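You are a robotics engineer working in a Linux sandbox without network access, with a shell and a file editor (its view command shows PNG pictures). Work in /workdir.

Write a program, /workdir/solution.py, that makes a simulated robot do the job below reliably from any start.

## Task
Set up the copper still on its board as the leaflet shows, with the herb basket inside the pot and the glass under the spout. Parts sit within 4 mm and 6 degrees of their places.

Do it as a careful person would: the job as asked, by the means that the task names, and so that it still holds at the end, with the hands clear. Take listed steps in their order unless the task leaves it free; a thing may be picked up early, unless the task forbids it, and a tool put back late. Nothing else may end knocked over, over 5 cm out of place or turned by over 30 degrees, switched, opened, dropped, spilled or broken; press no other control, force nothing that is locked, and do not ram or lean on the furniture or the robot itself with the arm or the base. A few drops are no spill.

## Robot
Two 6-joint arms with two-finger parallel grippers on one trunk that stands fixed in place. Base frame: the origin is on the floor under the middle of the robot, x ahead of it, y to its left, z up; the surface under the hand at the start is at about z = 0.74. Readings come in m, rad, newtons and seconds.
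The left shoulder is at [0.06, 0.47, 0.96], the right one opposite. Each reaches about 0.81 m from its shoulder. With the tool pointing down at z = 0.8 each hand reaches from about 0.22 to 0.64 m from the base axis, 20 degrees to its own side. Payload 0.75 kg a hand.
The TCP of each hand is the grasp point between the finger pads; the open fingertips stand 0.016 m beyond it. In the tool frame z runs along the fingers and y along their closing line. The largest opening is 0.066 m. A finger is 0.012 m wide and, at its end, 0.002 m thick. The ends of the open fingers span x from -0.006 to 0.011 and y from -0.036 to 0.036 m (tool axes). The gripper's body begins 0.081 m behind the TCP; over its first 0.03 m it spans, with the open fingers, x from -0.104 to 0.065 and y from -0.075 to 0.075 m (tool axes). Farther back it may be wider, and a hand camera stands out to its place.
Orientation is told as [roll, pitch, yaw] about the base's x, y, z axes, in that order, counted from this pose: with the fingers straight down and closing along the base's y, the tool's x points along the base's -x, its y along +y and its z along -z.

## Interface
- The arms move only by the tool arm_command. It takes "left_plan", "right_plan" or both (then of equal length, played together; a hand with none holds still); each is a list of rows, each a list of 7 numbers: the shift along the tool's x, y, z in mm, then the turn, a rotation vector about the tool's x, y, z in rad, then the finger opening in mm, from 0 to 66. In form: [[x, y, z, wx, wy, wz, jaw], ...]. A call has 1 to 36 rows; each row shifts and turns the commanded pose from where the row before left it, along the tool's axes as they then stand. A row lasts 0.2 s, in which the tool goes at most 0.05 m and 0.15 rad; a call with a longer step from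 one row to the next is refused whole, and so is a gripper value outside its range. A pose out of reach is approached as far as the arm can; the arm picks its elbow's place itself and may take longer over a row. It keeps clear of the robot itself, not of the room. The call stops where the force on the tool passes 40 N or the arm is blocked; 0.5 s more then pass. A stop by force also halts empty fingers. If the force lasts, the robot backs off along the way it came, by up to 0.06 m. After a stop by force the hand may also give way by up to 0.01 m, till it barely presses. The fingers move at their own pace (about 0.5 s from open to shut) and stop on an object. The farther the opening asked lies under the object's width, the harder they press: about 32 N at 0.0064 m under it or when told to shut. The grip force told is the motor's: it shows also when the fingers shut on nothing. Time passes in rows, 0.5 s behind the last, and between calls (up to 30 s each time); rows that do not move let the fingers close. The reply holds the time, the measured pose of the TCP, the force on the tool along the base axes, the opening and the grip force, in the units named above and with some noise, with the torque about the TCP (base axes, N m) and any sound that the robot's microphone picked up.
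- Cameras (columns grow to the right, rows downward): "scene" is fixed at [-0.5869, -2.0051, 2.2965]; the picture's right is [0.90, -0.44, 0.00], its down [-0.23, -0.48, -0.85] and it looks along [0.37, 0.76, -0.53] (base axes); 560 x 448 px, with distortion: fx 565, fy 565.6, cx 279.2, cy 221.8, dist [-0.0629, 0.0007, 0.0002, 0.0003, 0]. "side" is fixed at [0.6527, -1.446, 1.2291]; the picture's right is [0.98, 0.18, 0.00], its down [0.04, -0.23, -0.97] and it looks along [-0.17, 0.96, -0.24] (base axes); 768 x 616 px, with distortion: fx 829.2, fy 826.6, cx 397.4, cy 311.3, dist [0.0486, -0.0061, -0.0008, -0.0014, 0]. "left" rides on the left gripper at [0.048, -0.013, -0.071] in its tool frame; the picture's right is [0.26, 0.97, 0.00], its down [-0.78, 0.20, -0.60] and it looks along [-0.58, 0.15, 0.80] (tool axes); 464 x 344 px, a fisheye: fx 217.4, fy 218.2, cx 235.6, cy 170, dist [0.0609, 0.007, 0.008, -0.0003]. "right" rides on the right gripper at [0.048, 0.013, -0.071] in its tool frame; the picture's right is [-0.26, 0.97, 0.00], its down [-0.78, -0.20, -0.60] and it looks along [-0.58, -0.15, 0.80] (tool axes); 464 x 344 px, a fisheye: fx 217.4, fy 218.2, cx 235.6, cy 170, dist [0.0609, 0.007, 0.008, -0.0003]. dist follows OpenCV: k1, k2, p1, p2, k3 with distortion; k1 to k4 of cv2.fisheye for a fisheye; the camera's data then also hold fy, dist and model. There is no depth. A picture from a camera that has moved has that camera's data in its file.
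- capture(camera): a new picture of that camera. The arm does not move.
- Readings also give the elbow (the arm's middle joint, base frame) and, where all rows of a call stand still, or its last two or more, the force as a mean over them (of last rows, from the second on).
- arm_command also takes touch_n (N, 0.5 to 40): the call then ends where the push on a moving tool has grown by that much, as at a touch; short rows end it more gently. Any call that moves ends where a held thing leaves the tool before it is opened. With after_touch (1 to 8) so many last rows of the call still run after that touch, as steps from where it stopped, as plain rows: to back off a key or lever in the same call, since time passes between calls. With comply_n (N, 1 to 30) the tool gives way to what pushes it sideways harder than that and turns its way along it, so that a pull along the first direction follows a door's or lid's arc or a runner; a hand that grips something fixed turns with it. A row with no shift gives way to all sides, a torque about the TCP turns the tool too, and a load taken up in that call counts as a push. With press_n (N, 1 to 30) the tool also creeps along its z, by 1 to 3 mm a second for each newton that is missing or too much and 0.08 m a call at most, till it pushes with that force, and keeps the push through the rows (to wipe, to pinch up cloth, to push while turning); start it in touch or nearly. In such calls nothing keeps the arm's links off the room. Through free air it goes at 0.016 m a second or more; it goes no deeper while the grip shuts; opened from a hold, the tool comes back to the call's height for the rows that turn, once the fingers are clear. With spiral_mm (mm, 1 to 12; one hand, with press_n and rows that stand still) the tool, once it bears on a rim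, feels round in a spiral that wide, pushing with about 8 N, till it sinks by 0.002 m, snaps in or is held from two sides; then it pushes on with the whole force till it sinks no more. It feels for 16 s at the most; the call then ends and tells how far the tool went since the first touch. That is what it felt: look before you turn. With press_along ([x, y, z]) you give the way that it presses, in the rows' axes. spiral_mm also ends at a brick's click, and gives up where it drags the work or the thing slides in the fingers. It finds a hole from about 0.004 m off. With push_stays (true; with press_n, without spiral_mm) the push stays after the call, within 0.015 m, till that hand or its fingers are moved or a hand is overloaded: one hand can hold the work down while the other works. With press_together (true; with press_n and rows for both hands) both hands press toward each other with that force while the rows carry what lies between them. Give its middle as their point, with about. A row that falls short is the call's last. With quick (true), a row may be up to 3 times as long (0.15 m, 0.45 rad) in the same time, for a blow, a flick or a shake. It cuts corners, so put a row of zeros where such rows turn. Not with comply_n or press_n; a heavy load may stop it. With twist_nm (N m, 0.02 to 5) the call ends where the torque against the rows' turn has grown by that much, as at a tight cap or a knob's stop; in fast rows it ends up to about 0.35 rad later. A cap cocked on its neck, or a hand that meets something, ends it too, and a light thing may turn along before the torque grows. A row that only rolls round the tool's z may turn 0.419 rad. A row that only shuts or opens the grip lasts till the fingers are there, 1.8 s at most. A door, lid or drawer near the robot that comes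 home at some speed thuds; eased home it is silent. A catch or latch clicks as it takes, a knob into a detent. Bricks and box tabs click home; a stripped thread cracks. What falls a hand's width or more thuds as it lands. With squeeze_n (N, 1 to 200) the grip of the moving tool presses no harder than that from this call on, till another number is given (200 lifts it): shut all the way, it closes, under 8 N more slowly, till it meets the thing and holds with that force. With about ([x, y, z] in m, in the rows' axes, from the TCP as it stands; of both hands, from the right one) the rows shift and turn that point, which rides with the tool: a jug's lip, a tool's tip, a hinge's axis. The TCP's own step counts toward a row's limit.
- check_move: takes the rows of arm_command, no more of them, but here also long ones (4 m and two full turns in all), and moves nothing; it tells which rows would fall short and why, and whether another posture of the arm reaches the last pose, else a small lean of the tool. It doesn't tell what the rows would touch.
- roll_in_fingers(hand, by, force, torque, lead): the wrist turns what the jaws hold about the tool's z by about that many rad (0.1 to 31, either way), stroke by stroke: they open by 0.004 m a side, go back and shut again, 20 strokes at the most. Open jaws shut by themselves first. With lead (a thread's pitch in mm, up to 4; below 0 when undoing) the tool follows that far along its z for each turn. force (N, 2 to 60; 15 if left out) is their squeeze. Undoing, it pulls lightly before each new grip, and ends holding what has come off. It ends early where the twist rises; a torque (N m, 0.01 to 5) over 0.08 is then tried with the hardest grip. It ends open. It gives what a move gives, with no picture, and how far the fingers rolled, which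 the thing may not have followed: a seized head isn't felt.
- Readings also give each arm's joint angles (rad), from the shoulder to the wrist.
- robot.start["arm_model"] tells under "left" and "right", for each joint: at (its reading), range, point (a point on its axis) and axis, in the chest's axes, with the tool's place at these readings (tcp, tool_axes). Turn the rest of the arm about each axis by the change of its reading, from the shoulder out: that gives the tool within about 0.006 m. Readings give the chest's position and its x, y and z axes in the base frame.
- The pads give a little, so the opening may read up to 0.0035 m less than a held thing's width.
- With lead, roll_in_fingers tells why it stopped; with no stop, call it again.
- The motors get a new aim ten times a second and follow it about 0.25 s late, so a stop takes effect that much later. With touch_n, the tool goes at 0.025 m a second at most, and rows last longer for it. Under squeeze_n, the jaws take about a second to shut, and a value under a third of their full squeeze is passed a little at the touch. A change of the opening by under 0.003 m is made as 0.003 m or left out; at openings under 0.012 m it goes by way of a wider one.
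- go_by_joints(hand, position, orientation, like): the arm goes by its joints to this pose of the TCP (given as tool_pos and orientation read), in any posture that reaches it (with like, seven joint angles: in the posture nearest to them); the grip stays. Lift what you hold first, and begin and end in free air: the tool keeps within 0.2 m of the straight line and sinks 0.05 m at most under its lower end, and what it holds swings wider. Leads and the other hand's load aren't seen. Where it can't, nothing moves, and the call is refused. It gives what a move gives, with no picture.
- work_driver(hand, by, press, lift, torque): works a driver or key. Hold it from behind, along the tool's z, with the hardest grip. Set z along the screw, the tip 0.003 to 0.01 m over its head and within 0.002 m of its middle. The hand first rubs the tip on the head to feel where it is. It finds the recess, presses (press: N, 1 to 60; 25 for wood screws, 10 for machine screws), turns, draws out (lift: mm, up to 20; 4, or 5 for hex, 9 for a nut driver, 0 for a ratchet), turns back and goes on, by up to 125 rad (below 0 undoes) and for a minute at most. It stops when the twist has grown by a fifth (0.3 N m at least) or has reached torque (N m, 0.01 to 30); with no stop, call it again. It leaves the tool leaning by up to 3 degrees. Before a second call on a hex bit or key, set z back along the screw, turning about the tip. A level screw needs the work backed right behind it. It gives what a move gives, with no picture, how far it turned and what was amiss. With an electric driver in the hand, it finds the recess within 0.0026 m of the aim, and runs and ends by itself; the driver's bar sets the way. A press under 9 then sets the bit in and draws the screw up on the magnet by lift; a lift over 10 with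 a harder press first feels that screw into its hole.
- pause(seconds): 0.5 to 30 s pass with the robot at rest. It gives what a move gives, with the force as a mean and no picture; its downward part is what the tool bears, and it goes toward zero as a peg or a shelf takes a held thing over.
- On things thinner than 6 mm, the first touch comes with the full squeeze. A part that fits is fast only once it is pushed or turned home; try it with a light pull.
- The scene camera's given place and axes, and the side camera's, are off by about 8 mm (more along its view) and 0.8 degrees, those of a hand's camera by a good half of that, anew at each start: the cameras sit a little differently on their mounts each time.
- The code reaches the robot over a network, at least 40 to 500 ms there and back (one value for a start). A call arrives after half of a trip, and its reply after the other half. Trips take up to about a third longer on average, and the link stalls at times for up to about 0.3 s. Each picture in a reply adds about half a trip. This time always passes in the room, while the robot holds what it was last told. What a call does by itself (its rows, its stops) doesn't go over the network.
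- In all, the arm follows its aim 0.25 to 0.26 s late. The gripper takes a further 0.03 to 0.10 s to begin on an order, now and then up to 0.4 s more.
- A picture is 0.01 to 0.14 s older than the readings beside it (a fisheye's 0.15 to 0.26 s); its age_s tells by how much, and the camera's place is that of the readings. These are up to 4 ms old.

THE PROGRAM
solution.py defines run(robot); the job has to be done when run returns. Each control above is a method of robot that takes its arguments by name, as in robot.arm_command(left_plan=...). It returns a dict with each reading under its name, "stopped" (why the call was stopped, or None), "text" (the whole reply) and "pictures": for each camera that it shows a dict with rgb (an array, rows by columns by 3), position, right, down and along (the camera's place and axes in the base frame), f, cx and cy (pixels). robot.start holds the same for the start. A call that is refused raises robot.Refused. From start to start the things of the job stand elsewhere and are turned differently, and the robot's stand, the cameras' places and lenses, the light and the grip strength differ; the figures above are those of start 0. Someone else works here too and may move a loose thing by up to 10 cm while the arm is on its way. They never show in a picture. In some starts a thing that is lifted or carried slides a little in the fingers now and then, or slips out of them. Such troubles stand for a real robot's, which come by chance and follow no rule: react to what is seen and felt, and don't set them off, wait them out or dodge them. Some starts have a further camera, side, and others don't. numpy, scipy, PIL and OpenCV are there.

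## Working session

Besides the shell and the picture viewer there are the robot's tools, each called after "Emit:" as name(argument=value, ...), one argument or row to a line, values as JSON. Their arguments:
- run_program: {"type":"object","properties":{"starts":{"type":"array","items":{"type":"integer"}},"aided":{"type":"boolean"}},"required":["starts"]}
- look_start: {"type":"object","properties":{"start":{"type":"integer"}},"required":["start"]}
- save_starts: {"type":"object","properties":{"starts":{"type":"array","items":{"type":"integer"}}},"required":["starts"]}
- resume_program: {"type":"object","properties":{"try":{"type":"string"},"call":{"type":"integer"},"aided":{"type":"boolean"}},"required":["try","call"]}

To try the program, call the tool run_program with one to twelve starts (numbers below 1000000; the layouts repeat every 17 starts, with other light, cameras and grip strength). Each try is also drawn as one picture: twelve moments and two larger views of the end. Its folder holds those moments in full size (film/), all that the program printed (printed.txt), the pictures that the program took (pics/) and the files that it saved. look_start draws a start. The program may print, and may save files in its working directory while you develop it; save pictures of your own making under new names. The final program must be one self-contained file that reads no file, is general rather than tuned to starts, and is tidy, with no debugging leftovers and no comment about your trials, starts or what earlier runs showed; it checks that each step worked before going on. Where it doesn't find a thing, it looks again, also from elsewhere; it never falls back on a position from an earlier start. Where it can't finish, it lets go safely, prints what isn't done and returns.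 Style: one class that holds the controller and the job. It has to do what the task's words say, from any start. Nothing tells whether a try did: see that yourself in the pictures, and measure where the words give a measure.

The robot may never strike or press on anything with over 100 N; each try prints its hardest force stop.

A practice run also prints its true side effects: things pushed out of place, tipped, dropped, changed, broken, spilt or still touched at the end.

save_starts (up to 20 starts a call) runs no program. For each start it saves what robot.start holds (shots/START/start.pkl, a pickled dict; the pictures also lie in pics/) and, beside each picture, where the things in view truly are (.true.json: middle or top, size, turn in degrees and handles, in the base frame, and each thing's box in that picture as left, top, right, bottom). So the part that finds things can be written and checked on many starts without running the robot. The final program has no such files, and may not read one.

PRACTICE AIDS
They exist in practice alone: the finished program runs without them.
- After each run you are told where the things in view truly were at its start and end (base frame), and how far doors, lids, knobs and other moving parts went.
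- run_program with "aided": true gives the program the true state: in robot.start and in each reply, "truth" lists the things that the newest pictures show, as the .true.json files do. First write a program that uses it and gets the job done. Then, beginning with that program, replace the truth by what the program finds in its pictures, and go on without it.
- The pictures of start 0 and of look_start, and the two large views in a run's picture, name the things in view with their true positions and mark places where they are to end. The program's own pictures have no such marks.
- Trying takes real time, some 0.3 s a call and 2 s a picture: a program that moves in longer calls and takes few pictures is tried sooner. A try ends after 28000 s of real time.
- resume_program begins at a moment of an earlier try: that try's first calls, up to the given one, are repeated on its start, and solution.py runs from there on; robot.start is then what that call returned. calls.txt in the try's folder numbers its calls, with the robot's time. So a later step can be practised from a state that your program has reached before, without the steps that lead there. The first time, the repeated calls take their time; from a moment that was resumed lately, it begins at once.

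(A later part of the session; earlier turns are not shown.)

```bash
cd /workdir; cat src/4_vision.py src/5_grasps.py
```

```text
# ---------------------------------------------------------------- pictures

def project(lens, points):
    """Fisheye pixels of points given in the camera's frame."""
    radius = np.hypot(points[..., 0], points[..., 1]) + 1e-12
    angle = np.arctan2(radius, points[..., 2])
    a2, (k1, k2, k3, k4) = angle * angle, (float(k) for k in lens["dist"])
    scale = angle * (1 + a2 * (k1 + a2 * (k2 + a2 * (k3 + a2 * k4)))) / radius
    return np.stack([lens["f"] * scale * points[..., 0] + lens["cx"],
                     lens["fy"] * scale * points[..., 1] + lens["cy"]], -1)


def camera_frame(picture):
    axes = np.transpose([picture["right"], picture["down"], picture["along"]])
    return frame(picture["position"], Rotation.from_matrix(axes).as_matrix())


def sample(image, pixels, how=cv2.INTER_LINEAR):
    return cv2.remap(image, pixels.astype(np.float32), None, how)


def make_view(picture):
    image = picture["rgb"].astype(np.float32)
    rows, columns = np.indices(image.shape[:2])
    lit = np.hypot(columns - picture["cx"], rows - picture["cy"]) < 1.17 * picture["f"]
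    lit[:2], lit[-2:], lit[:, :2], lit[:, -2:] = False, False, False, False
    return SimpleNamespace(lens=picture, image=image, usable=lit.astype(np.uint8), edges={})


def mask_fingers(view, mount, width):
    hidden = np.zeros_like(view.usable)
    for model, pose in hand_pieces(inverse(mount), width)[1:]:
        for hull in model.hulls:
            pixels = np.round(project(view.lens, apply(pose, hull))).astype(np.int32)
            cv2.fillConvexPoly(hidden, cv2.convexHull(pixels), 1)
    view.usable = view.usable & (1 - cv2.dilate(hidden, np.ones((5, 5))))
    view.edges = {}


def in_view(view, points):
    """Which points, given in the camera's frame, fall on usable pixels."""
    if not len(points):
        return np.zeros(0, bool)
    return sample(view.usable, project(view.lens, points)[None], cv2.INTER_NEAREST)[0] > 0


def visible_edges(view, model, pose, others, spacing=3.0):
    """Unhidden edge points of a shape at `pose` in the camera's frame, and their normals."""
    eye = inverse(pose)[:3, 3]
    points, normals, outward = contour(model, eye)
    keep = np.flatnonzero(in_view(view, apply(pose, points)))
    lifted = points + 0.45 * MM * outward + 0.3 * MM * normals + 1.2 * MM * unit(eye - points)
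    keep = keep[~blocked(model, eye, lifted[keep])]
    cells = (project(view.lens, apply(pose, points[keep])) / spacing).astype(int) @ [1, 4096]
    keep = keep[np.unique(cells, return_index=True)[1]]
    for other, other_pose, margin in others:
        step = inverse(other_pose) @ pose
        keep = keep[~blocked(other, apply(step, eye), apply(step, lifted[keep]), margin)]
    return points[keep], normals[keep]


def edge_strength(view, blur):
    """How near each pixel lies to an edge, from 0 to 1, for eight directions of its normal."""
    if blur not in view.edges:
        smooth = cv2.GaussianBlur(view.image, None, 0.7)
        dx, dy = (cv2.Sobel(smooth, cv2.CV_32F, 1 - k, k, scale=1 / 8) for k in (0, 1))
        xx, xy, yy = (dx * dx).sum(2), (dx * dy).sum(2), (dy * dy).sum(2)
        size, angle = np.sqrt(xx + yy), np.arctan2(2 * xy, xx - yy) / 2
        pixels = np.dstack(np.indices(size.shape)[::-1])
        step = np.dstack([np.cos(angle), np.sin(angle)])
        crest = (size >= sample(size, pixels + step)) & (size >= sample(size, pixels - step)) & (view.usable > 0)
        layers = []
        for k in range(8):
            along = crest & (np.abs(wrapped(angle - k * np.pi / 8, np.pi)) < 0.33)
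            near = [cv2.distanceTransform((~(along & (size > level))).astype(np.uint8), cv2.DIST_L2, 3)
                    for level in (5, 12)]
            layers.append(np.minimum(near, 1e3))
        for width in (1.3, 3.0):
            view.edges[width] = np.exp(-0.5 * (np.array(layers) / width) ** 2).mean(1)
    return view.edges[blur]


def edge_scores(view, pose, points, normals, twists, blur):
    """The mean edge strength under a contour, for each of many twists of its pose."""
    turns = pose[:3, :3] @ Rotation.from_rotvec(twists[:, 3:]).as_matrix()
    moved = (points @ turns.transpose(0, 2, 1) + apply(pose, twists[:, None, :3])).astype(np.float32)
    across = project(view.lens, apply(pose, points + MM * normals)) - project(view.lens, apply(pose, points))
    layer = np.round(np.arctan2(across[:, 1], across[:, 0]) / (np.pi / 8)).astype(int) % 8
    pixels = np.clip(np.round(project(view.lens, moved)).astype(int), 0, np.array(view.usable.shape[::-1]) - 1)
    return edge_strength(view, blur)[layer, pixels[..., 1], pixels[..., 0]].mean(1)


def resolution(view, pose, points):
    """Pixels per metre at each point; up close, no finer than the shapes are true."""
    return np.minimum(view.lens["f"] / np.linalg.norm(apply(pose, points), axis=1), 1.6 / MM)


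def edge_candidates(view, pose, points, normals, reach):
    """For each contour point, the offsets in pixels and the weights of the picture's edges across it."""
    middle = apply(pose, points)
    across = normals @ pose[:3, :3].T / resolution(view, pose, points)[:, None]
    along = np.cross(unit(middle), across)
    steps = np.arange(-reach - 1, reach + 1.01, 0.5)
    line = middle[:, None] + steps[:, None] * across[:, None]
    pixels = [project(view.lens, line + s * along[:, None]) for s in (-1, 0, 1)]
    colours = sum(sample(view.image, p, cv2.INTER_CUBIC) for p in pixels) / 3
    slope = np.linalg.norm(colours[:, 2:] - colours[:, :-2], axis=-1)
    before, peak, after = slope[:, :-2], slope[:, 1:-1], slope[:, 2:]
    offsets = steps[2:-2] + 0.25 * (before - after) / np.minimum(before - 2 * peak + after, -1e-6)
    usable = sample(view.usable, pixels[1], cv2.INTER_NEAREST)[:, 2:-2] > 0
    peak = np.where((peak > before) & (peak >= after) & usable, peak, 0)
    best = np.argsort(-peak, 1)[:, :3]
    peak = np.take_along_axis(peak, best, 1)
    weights = np.minimum(peak / 16, 1) ** 2 * np.sqrt(peak / (peak[:, :1] + 1e-6))
    return np.take_along_axis(offsets, best, 1), weights


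def pixel_slopes(view, pose, points, normals):
    """How far each contour point moves across its edge, in pixels, for a twist of the pose."""
    return resolution(view, pose, points)[:, None] * np.c_[normals, np.cross(points, normals)]


def coarse_twist(view, pose, points, normals, prior, doubt):
    """Searches the twists that the prior allows for the one that lays the contour on edges."""
    random = np.random.default_rng(0)
    pick = random.permutation(len(points))[:140]
    root = np.linalg.cholesky(prior)
    draws = random.normal(size=(int(np.clip(60 * doubt ** 1.5, 200, 3000)), 6)) * 1.3
    draws[0] = 0
    scatter = min(0.5, 3 / doubt)
    for blur in (3.0, 3.0, 3.0, 1.3, 1.3):
        scores = edge_scores(view, pose, points[pick], normals[pick], draws @ root.T, blur)
        best = draws[np.argsort(0.002 * (draws ** 2).sum(1) - scores)[:12]]
        draws = np.r_[best, np.repeat(best, 25, 0) + scatter * random.normal(size=(300, 6))]
        scatter *= 0.7
    return root @ best[0]


def fit_in_views(model, pose, views, screens, deviations):
    """Searches round a pose, shifting a shape and turning it about its middle, for edges in several views at once."""
    random, middle = np.random.default_rng(0), (model.low + model.high) / 2
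    for scale in (1, 1, 0.7, 0.5, 0.35, 0.25, 0.15, 0.1):
        twists = scale * deviations * random.normal(size=(400, 6))
        twists[0] = 0
        twists[:, :3] += middle - Rotation.from_rotvec(twists[:, 3:]).apply(middle)
        scores = np.zeros(len(twists))
        for view, others in zip(views, screens):
            local = inverse(view.camera) @ pose
            points, normals = visible_edges(view, model, local, others, 5.0)
            if len(points) > 8:
                scores += edge_scores(view, local, points, normals, twists, 3.0 if scale > 0.3 else 1.3)
        pose = pose @ nudge(twists[np.argsort(-scores)[:3]].mean(0))
    return pose


def fit_shape(view, model, pose, prior, others=()):
    """Fits a shape's pose in the camera's frame to the picture's edges, given a covariance for it."""
    points, normals = visible_edges(view, model, pose, others)
    if len(points) < 14:
        return None
    slopes = pixel_slopes(view, pose, points, normals)
    doubt = np.sqrt(((slopes @ prior) * slopes).sum(1).mean())
    start, stiffness = pose, np.linalg.inv(prior)
    stages = [(3, (1.3, 0.9, 0.7, 0.7))]
    if doubt > 1.5:
        pose = pose @ nudge(coarse_twist(view, pose, points, normals, prior, doubt))
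        stages = [(6, (3, 2.2, 1.6))] * (2 if doubt > 8 else 1) + stages
    for reach, widths in stages:
        if pose is not start:
            points, normals = visible_edges(view, model, pose, others)
            if len(points) < 14:
                return None
        offsets, weights = edge_candidates(view, pose, points, normals, reach)
        # A seventh unknown lets the whole outline swell, as blur and glare make it do.
        slopes = np.c_[pixel_slopes(view, pose, points, normals), np.ones(len(points))]
        step, so_far = np.zeros(7), gap(start, pose)
        for width in widths:
            match = weights * np.exp(-0.5 * ((offsets - (slopes @ step)[:, None]) / width) ** 2)
            trust = match.sum(1) / (match.sum(1) + 0.15)
            target = (match * offsets).sum(1) / (match.sum(1) + 1e-9)
            weighted = slopes.T * trust / (0.4 + width) ** 2
            information = weighted @ slopes + np.diag([0, 0, 0, 0, 0, 0, 16])
            step = np.linalg.solve(information + block_diag(stiffness, 0),
                                   weighted @ target - np.r_[stiffness @ so_far, 0])
        pose = pose @ nudge(step[:6])
    total = gap(start, pose)
    return SimpleNamespace(
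        pose=pose, count=len(points), support=np.minimum(match.sum(1), 1).mean(), pull=stiffness @ total,
        surprise=np.sqrt(total @ stiffness @ total), doubt=doubt,
        information=information[:6, :6] - np.outer(information[6, :6], information[6, :6]) / information[6, 6])


# Colours against the table's: log(red / green), log(green / blue), log(brightness), and their deviations.
COLOURS = {
    "dark wood": [(0.27, 0.19, -0.5), (0.08, 0.1, 0.3)],
    "pale wood": [(0.16, 0.27, 0.0), (0.06, 0.08, 0.25)],
    "copper": [(0.52, 0.42, -0.55), (0.17, 0.15, 0.6)],
    "brass": [(0.18, 0.65, -0.42), (0.09, 0.22, 0.5)],
    "iron": [(0.02, 0.0, -1.0), (0.08, 0.08, 0.35)],
    "green": [(-0.27, 0.09, -0.33), (0.13, 0.1, 0.3)],
    "white": [(-0.05, -0.08, 0.38), (0.07, 0.08, 0.15)],
}
CELL = 4 * MM


def colour_features(view):
    """The picture's colours against those of the bare table, or None if it shows too little table."""
    smooth = np.log(cv2.GaussianBlur(view.image, None, 0.8) + 8)
    table = np.mgrid[0.28:0.72:0.01, -0.6:0.6:0.01, TABLE:1:1].reshape(3, -1).T
    table = apply(inverse(view.camera), table)
    table = table[in_view(view, table)]
    if len(table) < 100:
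        return None
    colours = sample(smooth, project(view.lens, table)[None])[0]
    tint = np.ptp(colours, axis=1)
    red, green, blue = np.moveaxis(smooth - np.median(colours[tint < np.percentile(tint, 60)], 0), -1, 0)
    return np.dstack([red - green, green - blue, (red + green + blue) / 3])


def colour_volumes(views, colours, low, high):
    """For each colour, how much the views show it along their rays through each cell over the table."""
    size = np.ceil((high - low) / CELL).astype(int)
    cells = (np.indices(size).reshape(3, -1).T * CELL + low).astype(np.float32)
    sums = {colour: np.zeros(size, np.float32) for colour in colours}
    weights = np.full(size, 0.1, np.float32)
    for view in views:
        features = colour_features(view)
        if features is None:
            continue
        local = apply(inverse(view.camera).astype(np.float32), cells).reshape(size[0], -1, 3)
        pixels = project(view.lens, local)
        weight = (sample(view.usable, pixels, cv2.INTER_NEAREST) / (0.4 + 8 * (local ** 2).sum(-1))).reshape(size)
        weights += weight
        for colour in colours:
            mean, deviation = np.float32(COLOURS[colour])
            likeness = np.exp(-0.25 * (((features - mean) / deviation) ** 4).sum(-1) ** 0.7).astype(np.float32)
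            sums[colour] += weight * sample(likeness, pixels).reshape(size)
    return {colour: total / weights for colour, total in sums.items()}


def likely_places(model, poses, volume, low, count):
    """The poses at which a shape is best filled by a colour and not surrounded by it."""
    random = np.random.default_rng(0)
    around = random.uniform(model.low - 0.014, model.high + 0.014, (3000, 3))
    around = around[np.abs(distance_to(model, around) - 0.011) < 0.003][:150]
    inside = random.uniform(model.low, model.high, (40000, 3))
    inside = inside[distance_to(model, inside) < 0][:150]
    pad = int(np.linalg.norm(np.maximum(model.high, -model.low)) / CELL) + 6
    layers = np.ascontiguousarray(np.pad(volume, [(pad, pad), (pad, pad), (0, 0)]).transpose(2, 0, 1))
    rows, columns, levels = volume.shape
    scores = np.zeros((len(poses), rows, columns), np.float32)
    for score, pose in zip(scores, poses):
        for points, sign in ((inside, 1), (around, -1)):
            cells = np.round((apply(pose, points) - UP * low[2]) / CELL).astype(int)
            cells = cells[(cells[:, 2] >= 0) & (cells[:, 2] < levels)]
            for i, j, k in cells:
                score += sign / len(cells) * layers[k, pad + i:pad + i + rows, pad + j:pad + j + columns]
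    places = []
    while len(places) < count and scores.max() > 0.03:
        best, i, j = np.unravel_index(scores.argmax(), scores.shape)
        places.append((scores[best, i, j], frame([low[0] + i * CELL, low[1] + j * CELL, 0]) @ poses[best]))
        alike = [np.linalg.norm(gap(poses[best], pose)[3:]) < 0.4 for pose in poses]
        scores[alike, max(i - 5, 0):i + 6, max(j - 5, 0):j + 6] = 0
    return places


# ---------------------------------------------------------------- grasps and viewpoints

PAD = np.array([3, 0, 9]) * MM  # where in the tool frame a part is gripped
BACK_OFF = 0.05
HOVER = 0.018
LEAST_RELEASE = 0.005  # the least by which the fingers open to let go
GRAZE = -0.0025  # the shapes are generous, so this much overlap will do as a last resort
STOPOVER_COST = 2.0
TABLE_EDGE = 0.22
AZIMUTHS = np.arange(0, 360, 7.5) * DEG
FINE_TURNS = np.arange(0, 360, 3.75) * DEG
TILTS = np.arange(-15, 91, 7.5) * DEG


def grasp_at(point, axes):
    return frame(np.array(point) * MM, axes) @ frame(-PAD)


def upright_grasps(height, width, cost=0.0, round_part=True, azimuths=AZIMUTHS):
    """Grasps on an upright cylinder. Those of one kind are the same grasp if the part is turned."""
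    return [(grasp_at((0, 0, height), aimed(azimuth, tilt)), width, (height, tilt, round_part or azimuth), cost)
            for azimuth in azimuths for tilt in TILTS]


def ring_grasps(radius, height, width):
    """Grasps across the wall of a ring that stands on three legs."""
    return [(grasp_at((radius * np.cos(angle), radius * np.sin(angle), height), aimed(angle + side * np.pi / 2, tilt)),
             width, (tilt, side, i % (len(AZIMUTHS) // 3)), 0.5 * tilt ** 2)
            for i, angle in enumerate(AZIMUTHS) for side in (1, -1) for tilt in TILTS]


def bar_grasps(point, slope, width, cost):
    """Grasps on a bar that runs along x and rises by `slope` degrees."""
    bar, grasps = np.array([np.cos(slope * DEG), 0, np.sin(slope * DEG)]), []
    for azimuth in AZIMUTHS[::2]:
        for tilt in TILTS[TILTS > 0]:
            along = aimed(azimuth, tilt)[:, 2]
            for side in (1, -1):
                closing = side * unit(np.cross(along, bar))
                if abs(along @ bar) < 0.93:
                    grasps.append((grasp_at(point, np.c_[np.cross(closing, along), closing, along]), width,
                                   (tilt, azimuth, side, point[0]), cost + 0.4 * (along @ bar) ** 2))
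    return grasps


def tippings(radius, angle):
    """A round foot tipped over its edge, in eight directions."""
    edge = frame([radius * MM, 0, 0])
    tipped = edge @ frame(axes=rotation([0, angle * DEG, 0])) @ inverse(edge)
    return [spin(way) @ tipped @ spin(-way) for way in np.arange(8) * np.pi / 4]


def part(name, grasps, mass, centre, support, seat, entry, leads=((0, 0, 0),), play=8, tips=()):
    """A part goes `entry` deep into its seat, its `leads` first. Each finger stands `play` off before it shuts.

    Where there is no room for the hand, it may be let go in one of the poses `tips`, from which it rights itself.
    """
    frames, widths, kinds, costs = zip(*grasps)
    index = {kind: i for i, kind in enumerate(dict.fromkeys(kinds))}
    widths = np.array(widths) * MM
    return SimpleNamespace(
        name=name, frames=np.array(frames), width=widths, opening=np.minimum(widths + 2 * play * MM, OPEN),
        kind=np.array([index[kind] for kind in kinds]), cost=np.array(costs, float), checked=False, mass=mass,
        centre=np.array(centre) * MM, support=support, seat=np.array(seat) * MM, entry=entry * MM,
        leads=np.array(leads) * MM, tips=[np.eye(4), *tips])


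PARTS = {entry.name: entry for entry in [  # in the order of the leaflet
    part("burner", upright_grasps(20, 47.8) + upright_grasps(24, 47.8, 0.5),
         0.08, (0, 0, 15), "board", (*POT_AT, 18), 6, play=6),
    part("trivet", ring_grasps(46, 60.5, 8),
         0.12, (0, 0, 52), "board", (*POT_AT, 18), 8, [(*leg, 0) for leg in LEGS]),
    part("pot", upright_grasps(93, 53), 0.25, (0, 0, 42), "trivet", (0, 0, 58), 8),
    part("basket", upright_grasps(57, 14), 0.03, (0, 0, 25), "pot", (0, 0, 66), 38),
    part("head", upright_grasps(92, 21), 0.12, (0, 0, 42), "pot", (0, 0, 92), 13.5),
    part("glass", upright_grasps(44, 41.2) + upright_grasps(51, 42, 0.3, azimuths=FINE_TURNS),
         0.04, (0, 0, 24), "board", (*GLASS_AT, 18), 6, play=6, tips=tippings(18, 8) + tippings(18, 13)),
    part("cooler", upright_grasps(90, 17.8, round_part=False),
         0.25, (0, -2, 35), "board", (*COOLER_AT, 100), 16, [(0, 20, 0), (0, -20, 0)]),
    part("pipe", bar_grasps((52, 0, 116.8), -7, 13.2, 0) + bar_grasps((28, 0, 116), 10, 13.9, 0.7)
         + bar_grasps((85, 0, 107.1), -22, 12.3, 0.7),
         0.07, (55, 0, 92), "head", (0, 0, 12), 17, [(0, 0, 74.5), (PIPE_SPAN, 0, 0)]),
    part("thermometer", upright_grasps(36.5, 34), 0.02, (0, 0, 35), "pipe", (0, 0, 116), 20, play=6),
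]}


def backed(tool, distance=BACK_OFF):
    return tool @ frame(-UP * distance)


def same_turns(name):
    """The turns about its upright that leave a part as it is."""
    return [spin(angle) for angle in (np.arange(0, 6.28, PERIOD[name]) if name in PERIOD else FINE_TURNS)]


def best_of_kind(name, costs):
    """For each grasp, the least cost among those of its kind."""
    kinds = PARTS[name].kind
    least = np.full(kinds.max() + 1, np.inf)
    np.minimum.at(least, kinds, costs)
    return least[kinds]


def graspable(name):
    """A part's grasps, with those ruled out in which the hand would meet the part itself."""
    grasps, cloud = PARTS[name], SHAPES[name].cloud
    if not grasps.checked:
        for i, tool in enumerate(grasps.frames):
            way_in = [hand_room(backed(tool, back), grasps.opening[i], cloud) for back in (0, 0.012, 0.025)]
            if hand_room(tool, grasps.width[i] + 4 * MM, cloud) < 0 or min(way_in) < 2 * MM:
                grasps.cost[i] = np.inf
        grasps.checked = True
    return grasps


def free_air(points, fence=0.70):
    """The least distance of points from the table, the robot's platform and the leaflet's stand."""
    x, y, z = points.T
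    leaflet = np.maximum(0.87 * (fence + 0.55 * (z - TABLE) - x), np.abs(y) - 0.42)
    return min(z.min() - TABLE, np.maximum(x - 0.22, z - 0.91).min(), leaflet.min(), 0.84 - x.max())


def free_spots(name, scene):
    """Points on the table with room for a part."""
    radius = np.abs([SHAPES[name].low[:2], SHAPES[name].high[:2]]).max() * (0.75 if name == "pipe" else 1)
    spots = np.mgrid[0.3:0.67:0.02, -0.44:0.45:0.02, TABLE:1:1].reshape(3, -1).T
    clear = cKDTree(scene[:, :2]).query(spots[:, :2])[0] - radius
    return spots[(clear > 0.015) & (spots[:, 0] - radius > TABLE_EDGE + 0.01)]


def arm_cloud(hand, tool, width, step=3):
    """Points on the surface of a whole arm."""
    chain = linkage(hand, joints_for(hand, tool))
    links = np.r_[np.linspace(SHOULDER[hand], chain.elbow, 12), np.linspace(chain.elbow, chain.wrist, 16)]
    around = unit(np.delete(np.indices((3, 3, 3)).reshape(3, -1).T - 1.0, 13, 0)) * LINK_RADIUS
    return np.concatenate([(links[:, None] + around).reshape(-1, 3)]
                          + [apply(pose, model.cloud[::step]) for model, pose in hand_pieces(tool, width)])


def room(hand, tool, width, scene, load=None):
    """The least distance of a hand, its forearm and its load (a shape and its pose in the hand) from all else."""
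    least = min(hand_room(tool, width, scene), free_air(apply(tool, finger_corners(width)), 0.8),
                free_air(apply(tool, PALM_CORNERS)))
    high = scene[scene[:, 2] > 0.9]
    if len(high):
        chain = linkage(hand, joints_for(hand, tool))
        along = chain.wrist - chain.elbow
        nearest = chain.elbow + np.outer(np.clip((high - chain.elbow) @ along / FOREARM ** 2, 0, 1.05), along)
        least = min(least, np.linalg.norm(high - nearest, axis=1).min() - LINK_RADIUS)
    if load:
        model, pose = load[0], tool @ load[1]
        local = apply(inverse(pose), scene)
        local = local[((local > model.low - 0.03) & (local < model.high + 0.03)).all(1)]
        least = min(least, distance_to(model, local).min(initial=0.03), free_air(apply(pose, model.cloud[::4]), 0.8))
    return least


def viewpoints(mount, target, distances):
    """Tool frames from which the camera has a target over the fingers, and the ways in which it then looks."""
    axes = np.array([aimed(azimuth, tilt) for azimuth in AZIMUTHS[::2] for tilt in TILTS[2::2]])
    rays = [mount[:3, :3] @ unit(np.array([side, up, 1])) for side, up in ((-0.5, -0.62), (0, -0.4), (0.5, -0.62))]
    axes, ways = np.tile(axes, (len(rays), 1, 1)), np.concatenate([axes @ ray for ray in rays])
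    tools = np.tile(np.eye(4), (len(distances), len(axes), 1, 1))
    tools[..., :3, :3] = axes
    tools[..., :3, 3] = target - np.multiply.outer(distances, ways) - axes @ mount[:3, 3]
    return tools.reshape(-1, 4, 4), np.tile(ways, (len(distances), 1)), np.repeat(distances, len(axes))
```

```bash
cd /workdir; cat src/6a_belief.py src/6b_find.py
```

```text
# ---------------------------------------------------------------- the job

# Expected errors of an arm: its base, joint zeros, joint sag per N m, joint play, flange,
# a wander that changes with the posture, and the camera's mount.
ARM_ERRORS = block_diag(spread(12, 0.5), np.diag((np.array([1.5, 2.5, 2, 2.5, 3.5, 2.5]) * DEG) ** 2),
                        np.diag((np.array([0.01, 0.4, 0.4, 1.5, 2, 1]) * DEG) ** 2),
                        np.diag((np.array([0.01, 0.01, 0.01, 0.3, 0.3, 0.3]) * DEG) ** 2),
                        spread(1.5, 0.3), spread(0.7, 0.2), spread(5, 0.5))
PICTURE_ERROR = spread(0.15, 0.1)
SEEN = 0.55  # the share of a part's outline that a picture has to bear out
SEEN_BY = {"basket": 0.5}
SUSPECT = 0.5
FRICTION = 22  # newtons that the force reading may show with nothing touched
KEPT_UPRIGHT = ("burner", "basket")
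PARK = {hand: frame([0.3, 0.44 * SIDE[hand], 1.1], aimed(-0.15 * SIDE[hand], 0.3)) for hand in HANDS}
# The left hand's places for a first look round: x, y, z, azimuth and tilt. The first ones face the table's middle.
SURVEY = [(0.47, 0.17, 0.99, -85, 25), (0.39, 0.1, 0.99, -45, 22), (0.36, 0.02, 0.99, -10, 28),
          (0.37, 0.2, 0.97, -15, 3), (0.42, 0.27, 0.97, 55, 15), (0.39, 0.42, 0.97, 10, 5), (0.54, 0.2, 0.97, -5, 25),
          (0.57, 0.43, 0.97, 0, 18), (0.56, 0.38, 0.97, -115, 12), (0.38, 0.4, 0.97, -90, 15)]


class Failure(Exception):
    """A step cannot go on as planned."""


class Impasse(Exception):
    """The job cannot be finished."""


class Lost(Failure):
    """A part is not where it was thought to be."""

    def __init__(self, name):
        super().__init__(f"the {name} is not where it was")
        self.name = name


class StillBuilder:
    """Controls both arms and builds the still."""

    def __init__(self, robot):
        self.robot = robot
        self.reading = robot.start
        self.slot = {hand: 42 * i + np.arange(42) for i, hand in enumerate(HANDS)}
        self.slot.update({name: 84 + 6 * i + np.arange(6) for i, name in enumerate(SHAPES)})
        self.anchor = {}  # poses of the known parts: in the room, or in the tool frame while held
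        self.held_by = {}
        self.clarity = {}
        self.last_seen = {}
        self.suspicion = dict.fromkeys(SHAPES, 0.0)  # grows while pictures do not bear a part out
        self.searches = dict.fromkeys(SHAPES, 0)
        self.unsafe = np.zeros((0, 3))
        self.done = set()
        self.attempt = None  # the hand and the tool frame that the present step is after
        self.shunned = {hand: [] for hand in HANDS}
        self.joints = {hand: self.read_joints(hand) for hand in HANDS}
        self.width = {hand: self.reading[hand + "_grip_width"] for hand in HANDS}
        self.jaw = dict.fromkeys(HANDS, OPEN)
        self.command = {hand: self.read_pose(hand) for hand in HANDS}
        self.lag = {hand: np.zeros((2, 6)) for hand in HANDS}
        self.rated_mount = {hand: inverse(self.read_pose(hand)) @ camera_frame(self.reading["pictures"][hand])
                            for hand in HANDS}
        self.forget()

    # ------------------------------------------------------------ what is known

    def forget(self):
        self.state = np.zeros(84 + 6 * len(SHAPES))
        self.doubt = block_diag(ARM_ERRORS, ARM_ERRORS, np.zeros((6 * len(SHAPES),) * 2))

    def read_pose(self, hand):
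        axes = Rotation.from_euler("xyz", self.reading[hand + "_orientation"]).as_matrix() @ FINGERS_DOWN
        return frame(self.reading[hand + "_tool_pos"], axes)

    def read_joints(self, hand):
        return joints_for(hand, self.read_pose(hand))

    def arm_errors(self, hand):
        return self.state[self.slot[hand]].reshape(7, 6)

    def load_of(self, hand):
        return next((name for name, holder in self.held_by.items() if holder == hand), None)

    def load_torques(self, hand, chain):
        name = self.load_of(hand)
        if name is None:
            return np.zeros(6)
        return torques_of(chain, apply(chain.tool @ self.anchor[name], PARTS[name].centre), PARTS[name].mass)

    def joint_slack(self, hand, joints):
        """What the arm's weight adds to its joints, and the two terms that it is made of."""
        _, _, sag, play, *_ = self.arm_errors(hand)
        chain = linkage(hand, joints)
        torque = weight_torques(hand, chain) + self.load_torques(hand, chain)
        side = np.tanh(torque / 0.04)
        return sag * torque + play * side, torque, side

    def arm_base(self, hand):
        return frame(SHOULDER[hand]) @ nudge(self.arm_errors(hand)[0]) @ frame(-SHOULDER[hand])

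    def tool_slopes(self, hand, joints=None):
        """The true tool frame, and its twist for a change of the state."""
        joints = self.joints[hand] if joints is None else joints
        _, zero, _, _, flange, wander, _ = self.arm_errors(hand)
        slack, torque, side = self.joint_slack(hand, joints + zero)
        chain = linkage(hand, joints + zero + slack)
        axes = chain.tool[:3, :3]
        by_joint = np.c_[np.cross(chain.axes, chain.tool[:3, 3] - chain.points) @ axes, chain.axes @ axes].T
        slopes = np.zeros((6, len(self.state)))
        slopes[:, self.slot[hand][:36]] = np.c_[carried(frame(-SHOULDER[hand]) @ chain.tool), by_joint,
                                                by_joint * torque, by_joint * side, np.eye(6), np.eye(6)]
        return self.arm_base(hand) @ chain.tool @ nudge(flange + wander), slopes

    def tool(self, hand, joints=None):
        return self.tool_slopes(hand, joints)[0]

    def mount(self, hand):
        return self.rated_mount[hand] @ nudge(self.arm_errors(hand)[6])

    def camera_slopes(self, hand):
        tool, slopes = self.tool_slopes(hand)
        slopes = carried(self.mount(hand)) @ slopes
        slopes[:, self.slot[hand][36:]] = np.eye(6)
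        return tool @ self.mount(hand), slopes

    def own_pose(self, name):
        return self.anchor[name] @ nudge(self.state[self.slot[name]])

    def part_slopes(self, name):
        pose, slopes = self.own_pose(name), np.zeros((6, len(self.state)))
        if name in self.held_by:
            tool, slopes = self.tool_slopes(self.held_by[name])
            pose, slopes = tool @ pose, carried(pose) @ slopes
        slopes[:, self.slot[name]] = np.eye(6)
        return pose, slopes

    def pose(self, name):
        return self.part_slopes(name)[0]

    def seen_from(self, hand, name):
        """A part's pose in a camera's frame, and its twist for a change of the state."""
        camera, camera_slopes = self.camera_slopes(hand)
        pose, slopes = self.part_slopes(name)
        pose = inverse(camera) @ pose
        return pose, slopes - carried(pose) @ camera_slopes

    def fingers_from(self, hand):
        pose, slopes = inverse(self.mount(hand)), np.zeros((6, len(self.state)))
        slopes[:, self.slot[hand][36:]] = -carried(pose)
        return pose, slopes

    def believe(self, name, pose, covariance, hand=None):
        """Starts a part's estimate anew, in the room or in a hand."""
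        slot = self.slot[name]
        self.anchor[name], self.state[slot], self.suspicion[name] = pose, 0, 0.0
        self.doubt[slot], self.doubt[:, slot] = 0, 0
        self.doubt[np.ix_(slot, slot)] = covariance
        self.held_by.pop(name, None)
        if hand:
            self.held_by[name] = hand

    def loosen(self, name, covariance):
        self.doubt[np.ix_(self.slot[name], self.slot[name])] += covariance

    def moved_to(self, hand, joints):
        """Notes new joint readings; the arm's wander renews with the way it has gone."""
        kept = np.exp(-np.linalg.norm(joints - self.joints[hand]) / 0.6)
        slot = self.slot[hand][30:36]
        self.state[slot] *= kept
        self.doubt[slot] *= kept
        self.doubt[:, slot] *= kept
        self.doubt[np.ix_(slot, slot)] += (1 - kept ** 2) * ARM_ERRORS[30:36, 30:36]
        self.joints[hand] = joints

    def absorb(self, fit, predict):
        """Iterated Kalman update with a fit; `predict` gives the fitted pose and its slopes from the state."""
        before = self.state.copy()
        for _ in range(3 if fit.doubt > 5 else 1):
            pose, slopes = predict()
            shared = self.doubt @ slopes.T
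            gain = shared @ np.linalg.inv(np.eye(6) + fit.information @ (slopes @ shared + PICTURE_ERROR))
            miss = gap(pose, fit.pose) + slopes @ (self.state - before)
            self.state = before + gain @ (fit.information @ miss + fit.pull)
        self.doubt = self.doubt - gain @ fit.information @ shared.T
        self.doubt = (self.doubt + self.doubt.T) / 2

    def screens(self, hand, without=()):
        """Everything that may hide a part from a hand's camera, in that camera's frame."""
        back = inverse(self.camera_slopes(hand)[0])
        other = OTHER[hand]
        return ([(SHAPES[name], back @ self.pose(name), 0.3 * MM) for name in self.anchor if name not in without]
                + [(model, back @ pose, 2 * MM) for model, pose in hand_pieces(self.tool(other), self.width[other])])

    def study_fingers(self, hand, view):
        pose, slopes = self.fingers_from(hand)
        fit = fit_shape(view, finger_edges(self.width[hand]), pose, slopes @ self.doubt @ slopes.T + PICTURE_ERROR)
        if fit and fit.support > SEEN:
            self.absorb(fit, lambda: self.fingers_from(hand))

    def study(self, hand, view, names=None):
        """Fits the known parts to a picture, the largest first, and tells for each that is in view how it went."""
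        def apparent_size(name):
            middle = apply(self.seen_from(hand, name)[0], middle_of(name))
            return np.linalg.norm(SHAPES[name].high - SHAPES[name].low) / np.linalg.norm(middle)

        sizes = {name: apparent_size(name) for name in self.anchor if names is None or name in names}
        fits = {}
        for name in sorted((name for name in sizes if sizes[name] > 0.16), key=lambda name: -sizes[name]):
            pose, slopes = self.seen_from(hand, name)
            if in_view(view, apply(pose, SHAPES[name].cloud)).mean() < 0.08:
                continue
            fit = fit_shape(view, SHAPES[name], pose, slopes @ self.doubt @ slopes.T + PICTURE_ERROR,
                            self.screens(hand, [name]))
            if fit and fit.count >= 20:
                fit.good = fit.support > SEEN_BY.get(name, SEEN) - 0.05 * (fit.doubt < 3) and fit.surprise < 9
                if fit.good:
                    self.absorb(fit, lambda: self.seen_from(hand, name))
                fits[name] = fit
        return fits

    def picture(self, hand):
        """Takes a picture; the view keeps the posture in which it was taken."""
        picture = self.robot.capture(camera=hand)["pictures"][hand]
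        self.moved_to(hand, joints_for(hand, camera_frame(picture) @ inverse(self.rated_mount[hand])))
        view = make_view(picture)
        view.hand, view.joints = hand, dict(self.joints)
        return view

    def look(self, hand, names=None):
        view = self.picture(hand)
        mask_fingers(view, self.mount(hand), self.width[hand])
        view.fits = self.study(hand, view, names)
        view.camera = self.camera_slopes(hand)[0]
        if any(fit.support > 0.7 for fit in view.fits.values()):
            for name, fit in view.fits.items():
                self.suspicion[name] = max(self.suspicion[name] + (0.45 - fit.support) * min(fit.count / 50, 1), 0)
        return view

    # ------------------------------------------------------------ finding things

    def best_views(self, name, pose, views, count):
        """The views that show a part at a pose best, and for each the other parts in its camera's frame."""
        shown = []
        for view in views:
            local = inverse(view.camera) @ pose
            share = in_view(view, apply(local, SHAPES[name].cloud[::5])).mean()
            if share > 0.35:
                shown.append((share ** 2 / np.linalg.norm(local[:3, 3]), len(shown), view))
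        views = [view for _, _, view in sorted(shown, reverse=True)[:count]]
        return views, [[(SHAPES[other], inverse(view.camera) @ self.pose(other), 2 * MM)
                        for other in self.anchor if other != name] for view in views]

    def rate_place(self, name, pose, views, slack):
        """Fits a part near a pose in the views that show it best. Gives their support and the fitted pose."""
        fits = []
        for view, others in zip(*self.best_views(name, pose, views, 6)):
            prior = self.resting_doubt(name, pose, slack, 1.2 * slack) + spread(0.35 * slack, 0.06 * slack)
            fit = fit_shape(view, SHAPES[name], inverse(view.camera) @ pose, prior, others)
            if fit and fit.count >= 25:
                fits.append((fit.support, view.camera @ fit.pose))
            if len(fits) == 3 or len(fits) == 2 and max(fits[0][0], fits[1][0]) < 0.4:
                break
        if not fits:
            return 0, pose
        found = np.median([gap(pose, fitted) for _, fitted in fits], 0)
        scatter = np.mean([np.linalg.norm(gap(pose, fitted)[:3] - found[:3]) for _, fitted in fits])
        fitted = pose @ nudge(found)
        pose = frame([*fitted[:2, 3], pose[2, 3]]) @ spin(heading(fitted @ inverse(pose))) @ frame(axes=pose[:3, :3])
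        support = np.mean([support for support, _ in fits])
        return support - 25 * max(scatter - 2 * MM, 0) - 0.04 * (3 - len(fits)), pose

    def rate_fallen(self, name, pose, views):
        """Like rate_place, for a part that may lie askew and on other things."""
        deviations = np.array([6 * MM] * 3 + [6 * DEG if name == "pipe" else 11 * DEG] * 3)
        deviations[5] *= {"pipe": 1, "trivet": 3}.get(name, 0)
        pose = fit_in_views(SHAPES[name], pose, *self.best_views(name, pose, views, 4), deviations)
        return self.rate_place(name, pose, views, 2.0)

    def best_turn(self, name, pose, views):
        """Turns a nearly round part so that its legs or its spout lie on edges. Also tells how clearly."""
        angles = turns_of(name, 5 * DEG)
        scores = np.zeros(len(angles))
        thin = shape(*SHAPES[name].solids[1:] if name == "trivet" else SHAPES[name].solids[2:])
        for view in views:
            local = inverse(view.camera) @ pose
            if np.linalg.norm(local[:3, 3]) > 0.5 or in_view(view, apply(local, SHAPES[name].cloud[::5])).mean() < 0.5:
                continue
            others = [(SHAPES[other], inverse(view.camera) @ self.pose(other), MM)
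                      for other in self.anchor if other != name]
            fit = fit_shape(view, shape(SHAPES[name].solids[0]), local, spread([3, 3, 2], [0.5, 0.5, 0.01]), others)
            if not fit or fit.support < 0.45:
                continue
            for i, angle in enumerate(angles):
                turned_pose = fit.pose @ spin(angle)
                points, normals = visible_edges(view, thin, turned_pose,
                                                others + [(shape(SHAPES[name].solids[0]), fit.pose, MM)], 2.0)
                if len(points):
                    strength = edge_scores(view, turned_pose, points, normals, np.zeros((1, 6)), 1.3)[0]
                    scores[i] += len(points) * (strength - 0.3)
        best = scores.argmax()
        rival = scores[np.abs(wrapped(angles - angles[best], PERIOD[name])) > 25 * DEG].max()
        return pose @ spin(angles[best]), scores[best] - max(rival, 0)

    def resting_doubt(self, name, pose, shift, turn):
        """The covariance of a part at rest, given deviations in mm and degrees along the table."""
        loose = 2.0 if lean(pose) > 4 * DEG else 0.8 if name == "pipe" else 0.1
        turn = turn if name in PERIOD or loose > 1 else 0.01
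        about_middle = carried(frame(-apply(pose, middle_of(name))) @ pose)
        return about_middle @ spread([shift, shift, loose], [loose, loose, turn]) @ about_middle.T

    def search(self, names, views, centre=None, fallen=False):
        """Looks for parts in views whose cameras are known, all over the table or round a centre."""
        side = 0.8 if fallen else 0.68
        low, high = np.array([0.2, -side, TABLE + 2 * MM]), np.array([0.86, side, TABLE + 0.15])
        if centre is not None:
            low[:2], high[:2] = centre[:2] - 0.26, centre[:2] + 0.26
        volumes = colour_volumes(views, {COLOUR_OF[name] for name in names}, low, high)
        for name in names:
            volume, found = self.unexplained(volumes[COLOUR_OF[name]], low), []
            for score, pose in likely_places(SHAPES[name], stances(name, False), volume, low,
                                             16 if name == "thermometer" else 6):
                if not self.overlaps(name, pose):
                    found.append((score, *self.rate_place(name, pose, views, 4.0)))
            if fallen:
                lying = [raised(pose, height) for pose in stances(name, True) + stances(name, False)[:1]
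                         for height in (0, 0.018)]
                for score, pose in likely_places(SHAPES[name], lying, volume, low, 14):
                    support, pose = self.rate_fallen(name, pose, views)
                    if not self.overlaps(name, pose):
                        found.append((score, support - 0.03, pose))
                if name in PARTS and self.has_seat(name):
                    found.append((0.3, *self.rate_fallen(name, self.seat(name), views)))
            found = [place for place in found if place[1] > (0.42 if name == "thermometer" else 0.48)]
            if found:
                pose = max(found, key=lambda place: 0.3 * place[0] + place[1])[2]
                if name in ("trivet", "cooler"):
                    pose, self.clarity[name] = self.best_turn(name, pose, views)
                self.believe(name, pose, self.resting_doubt(name, pose, 4, 4) + spread(fallen, fallen))

    def unexplained(self, volume, low):
        """A colour volume without the cells that known parts fill."""
        volume, cells = volume.copy(), np.argwhere(volume > 0.1)
        for name in self.anchor:
            filled = distance_to(SHAPES[name], apply(inverse(self.pose(name)), cells * CELL + low), CELL) < 2 * MM
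            volume[tuple(cells[filled].T)] = 0
        return volume

    def overlaps(self, name, pose):
        """Whether a part at this pose would stand inside another."""
        cloud = apply(pose, SHAPES[name].cloud[::3])
        return any((distance_to(SHAPES[other], apply(inverse(self.pose(other)), cloud), MM) < -2 * MM).mean() > 0.12
                   for other in self.anchor if other != name)

    def replay(self, views, names):
        """Fits parts to earlier views, then gives each view its camera anew. Tells how well the fits were borne out."""
        now, supports = dict(self.joints), []
        for view in views:
            for hand in HANDS:
                self.moved_to(hand, view.joints[hand])
            fits = self.study(view.hand, view, names)
            supports += [fit.support for fit in fits.values() if fit.good]
        for view in views:
            self.moved_to(view.hand, view.joints[view.hand])
            view.camera = self.camera_slopes(view.hand)[0]
        for hand in HANDS:
            self.moved_to(hand, now[hand])
        return sum(supports)

    def find_board(self, views):
        """Tries the likely places of the board in turn; the arms' errors are not known yet."""
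        before = self.state.copy(), self.doubt.copy()
        best = (0, None, *before)
        low, high = np.array([0.25, -0.45, TABLE + 2 * MM]), np.array([0.8, 0.45, TABLE + 0.13])
        volume = colour_volumes(views, ["dark wood"], low, high)["dark wood"]
        for _, pose in likely_places(SHAPES["board"], stances("board", False), volume, low, 5):
            for pose in (pose, pose @ spin(np.pi)):
                for order in (views, views[::-1]):
                    self.state, self.doubt = before[0].copy(), before[1].copy()
                    self.believe("board", pose, self.resting_doubt("board", pose, 15, 5))
                    score = self.replay(order, ["board"])
                    if score > best[0]:
                        best = score, pose, self.state, self.doubt
                    if best[0] > 0.62 * len(views):
                        self.anchor["board"], self.state, self.doubt = best[1:]
                        return
        if best[0] < 0.35 * len(views):
            self.anchor.pop("board", None)
            self.state, self.doubt = before
            raise Failure("the board was not found")
        self.anchor["board"], self.state, self.doubt = best[1:]

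    def make_sense(self, views, middle):
        """Finds the board in the views of the table's middle, and then all else."""
        for view in middle:
            self.study_fingers(view.hand, view)
        for view in views:
            mask_fingers(view, self.mount(view.hand), OPEN)
        self.replay(views, [])
        self.find_board(middle)
        self.replay([view for view in views if not any(view is other for other in middle)], ["board"])
        self.replay(views, [])
        for _ in range(2):
            missing = [name for name in COLOUR_OF if name not in self.anchor]
            self.search(missing, views)
            self.replay(views, missing)
```

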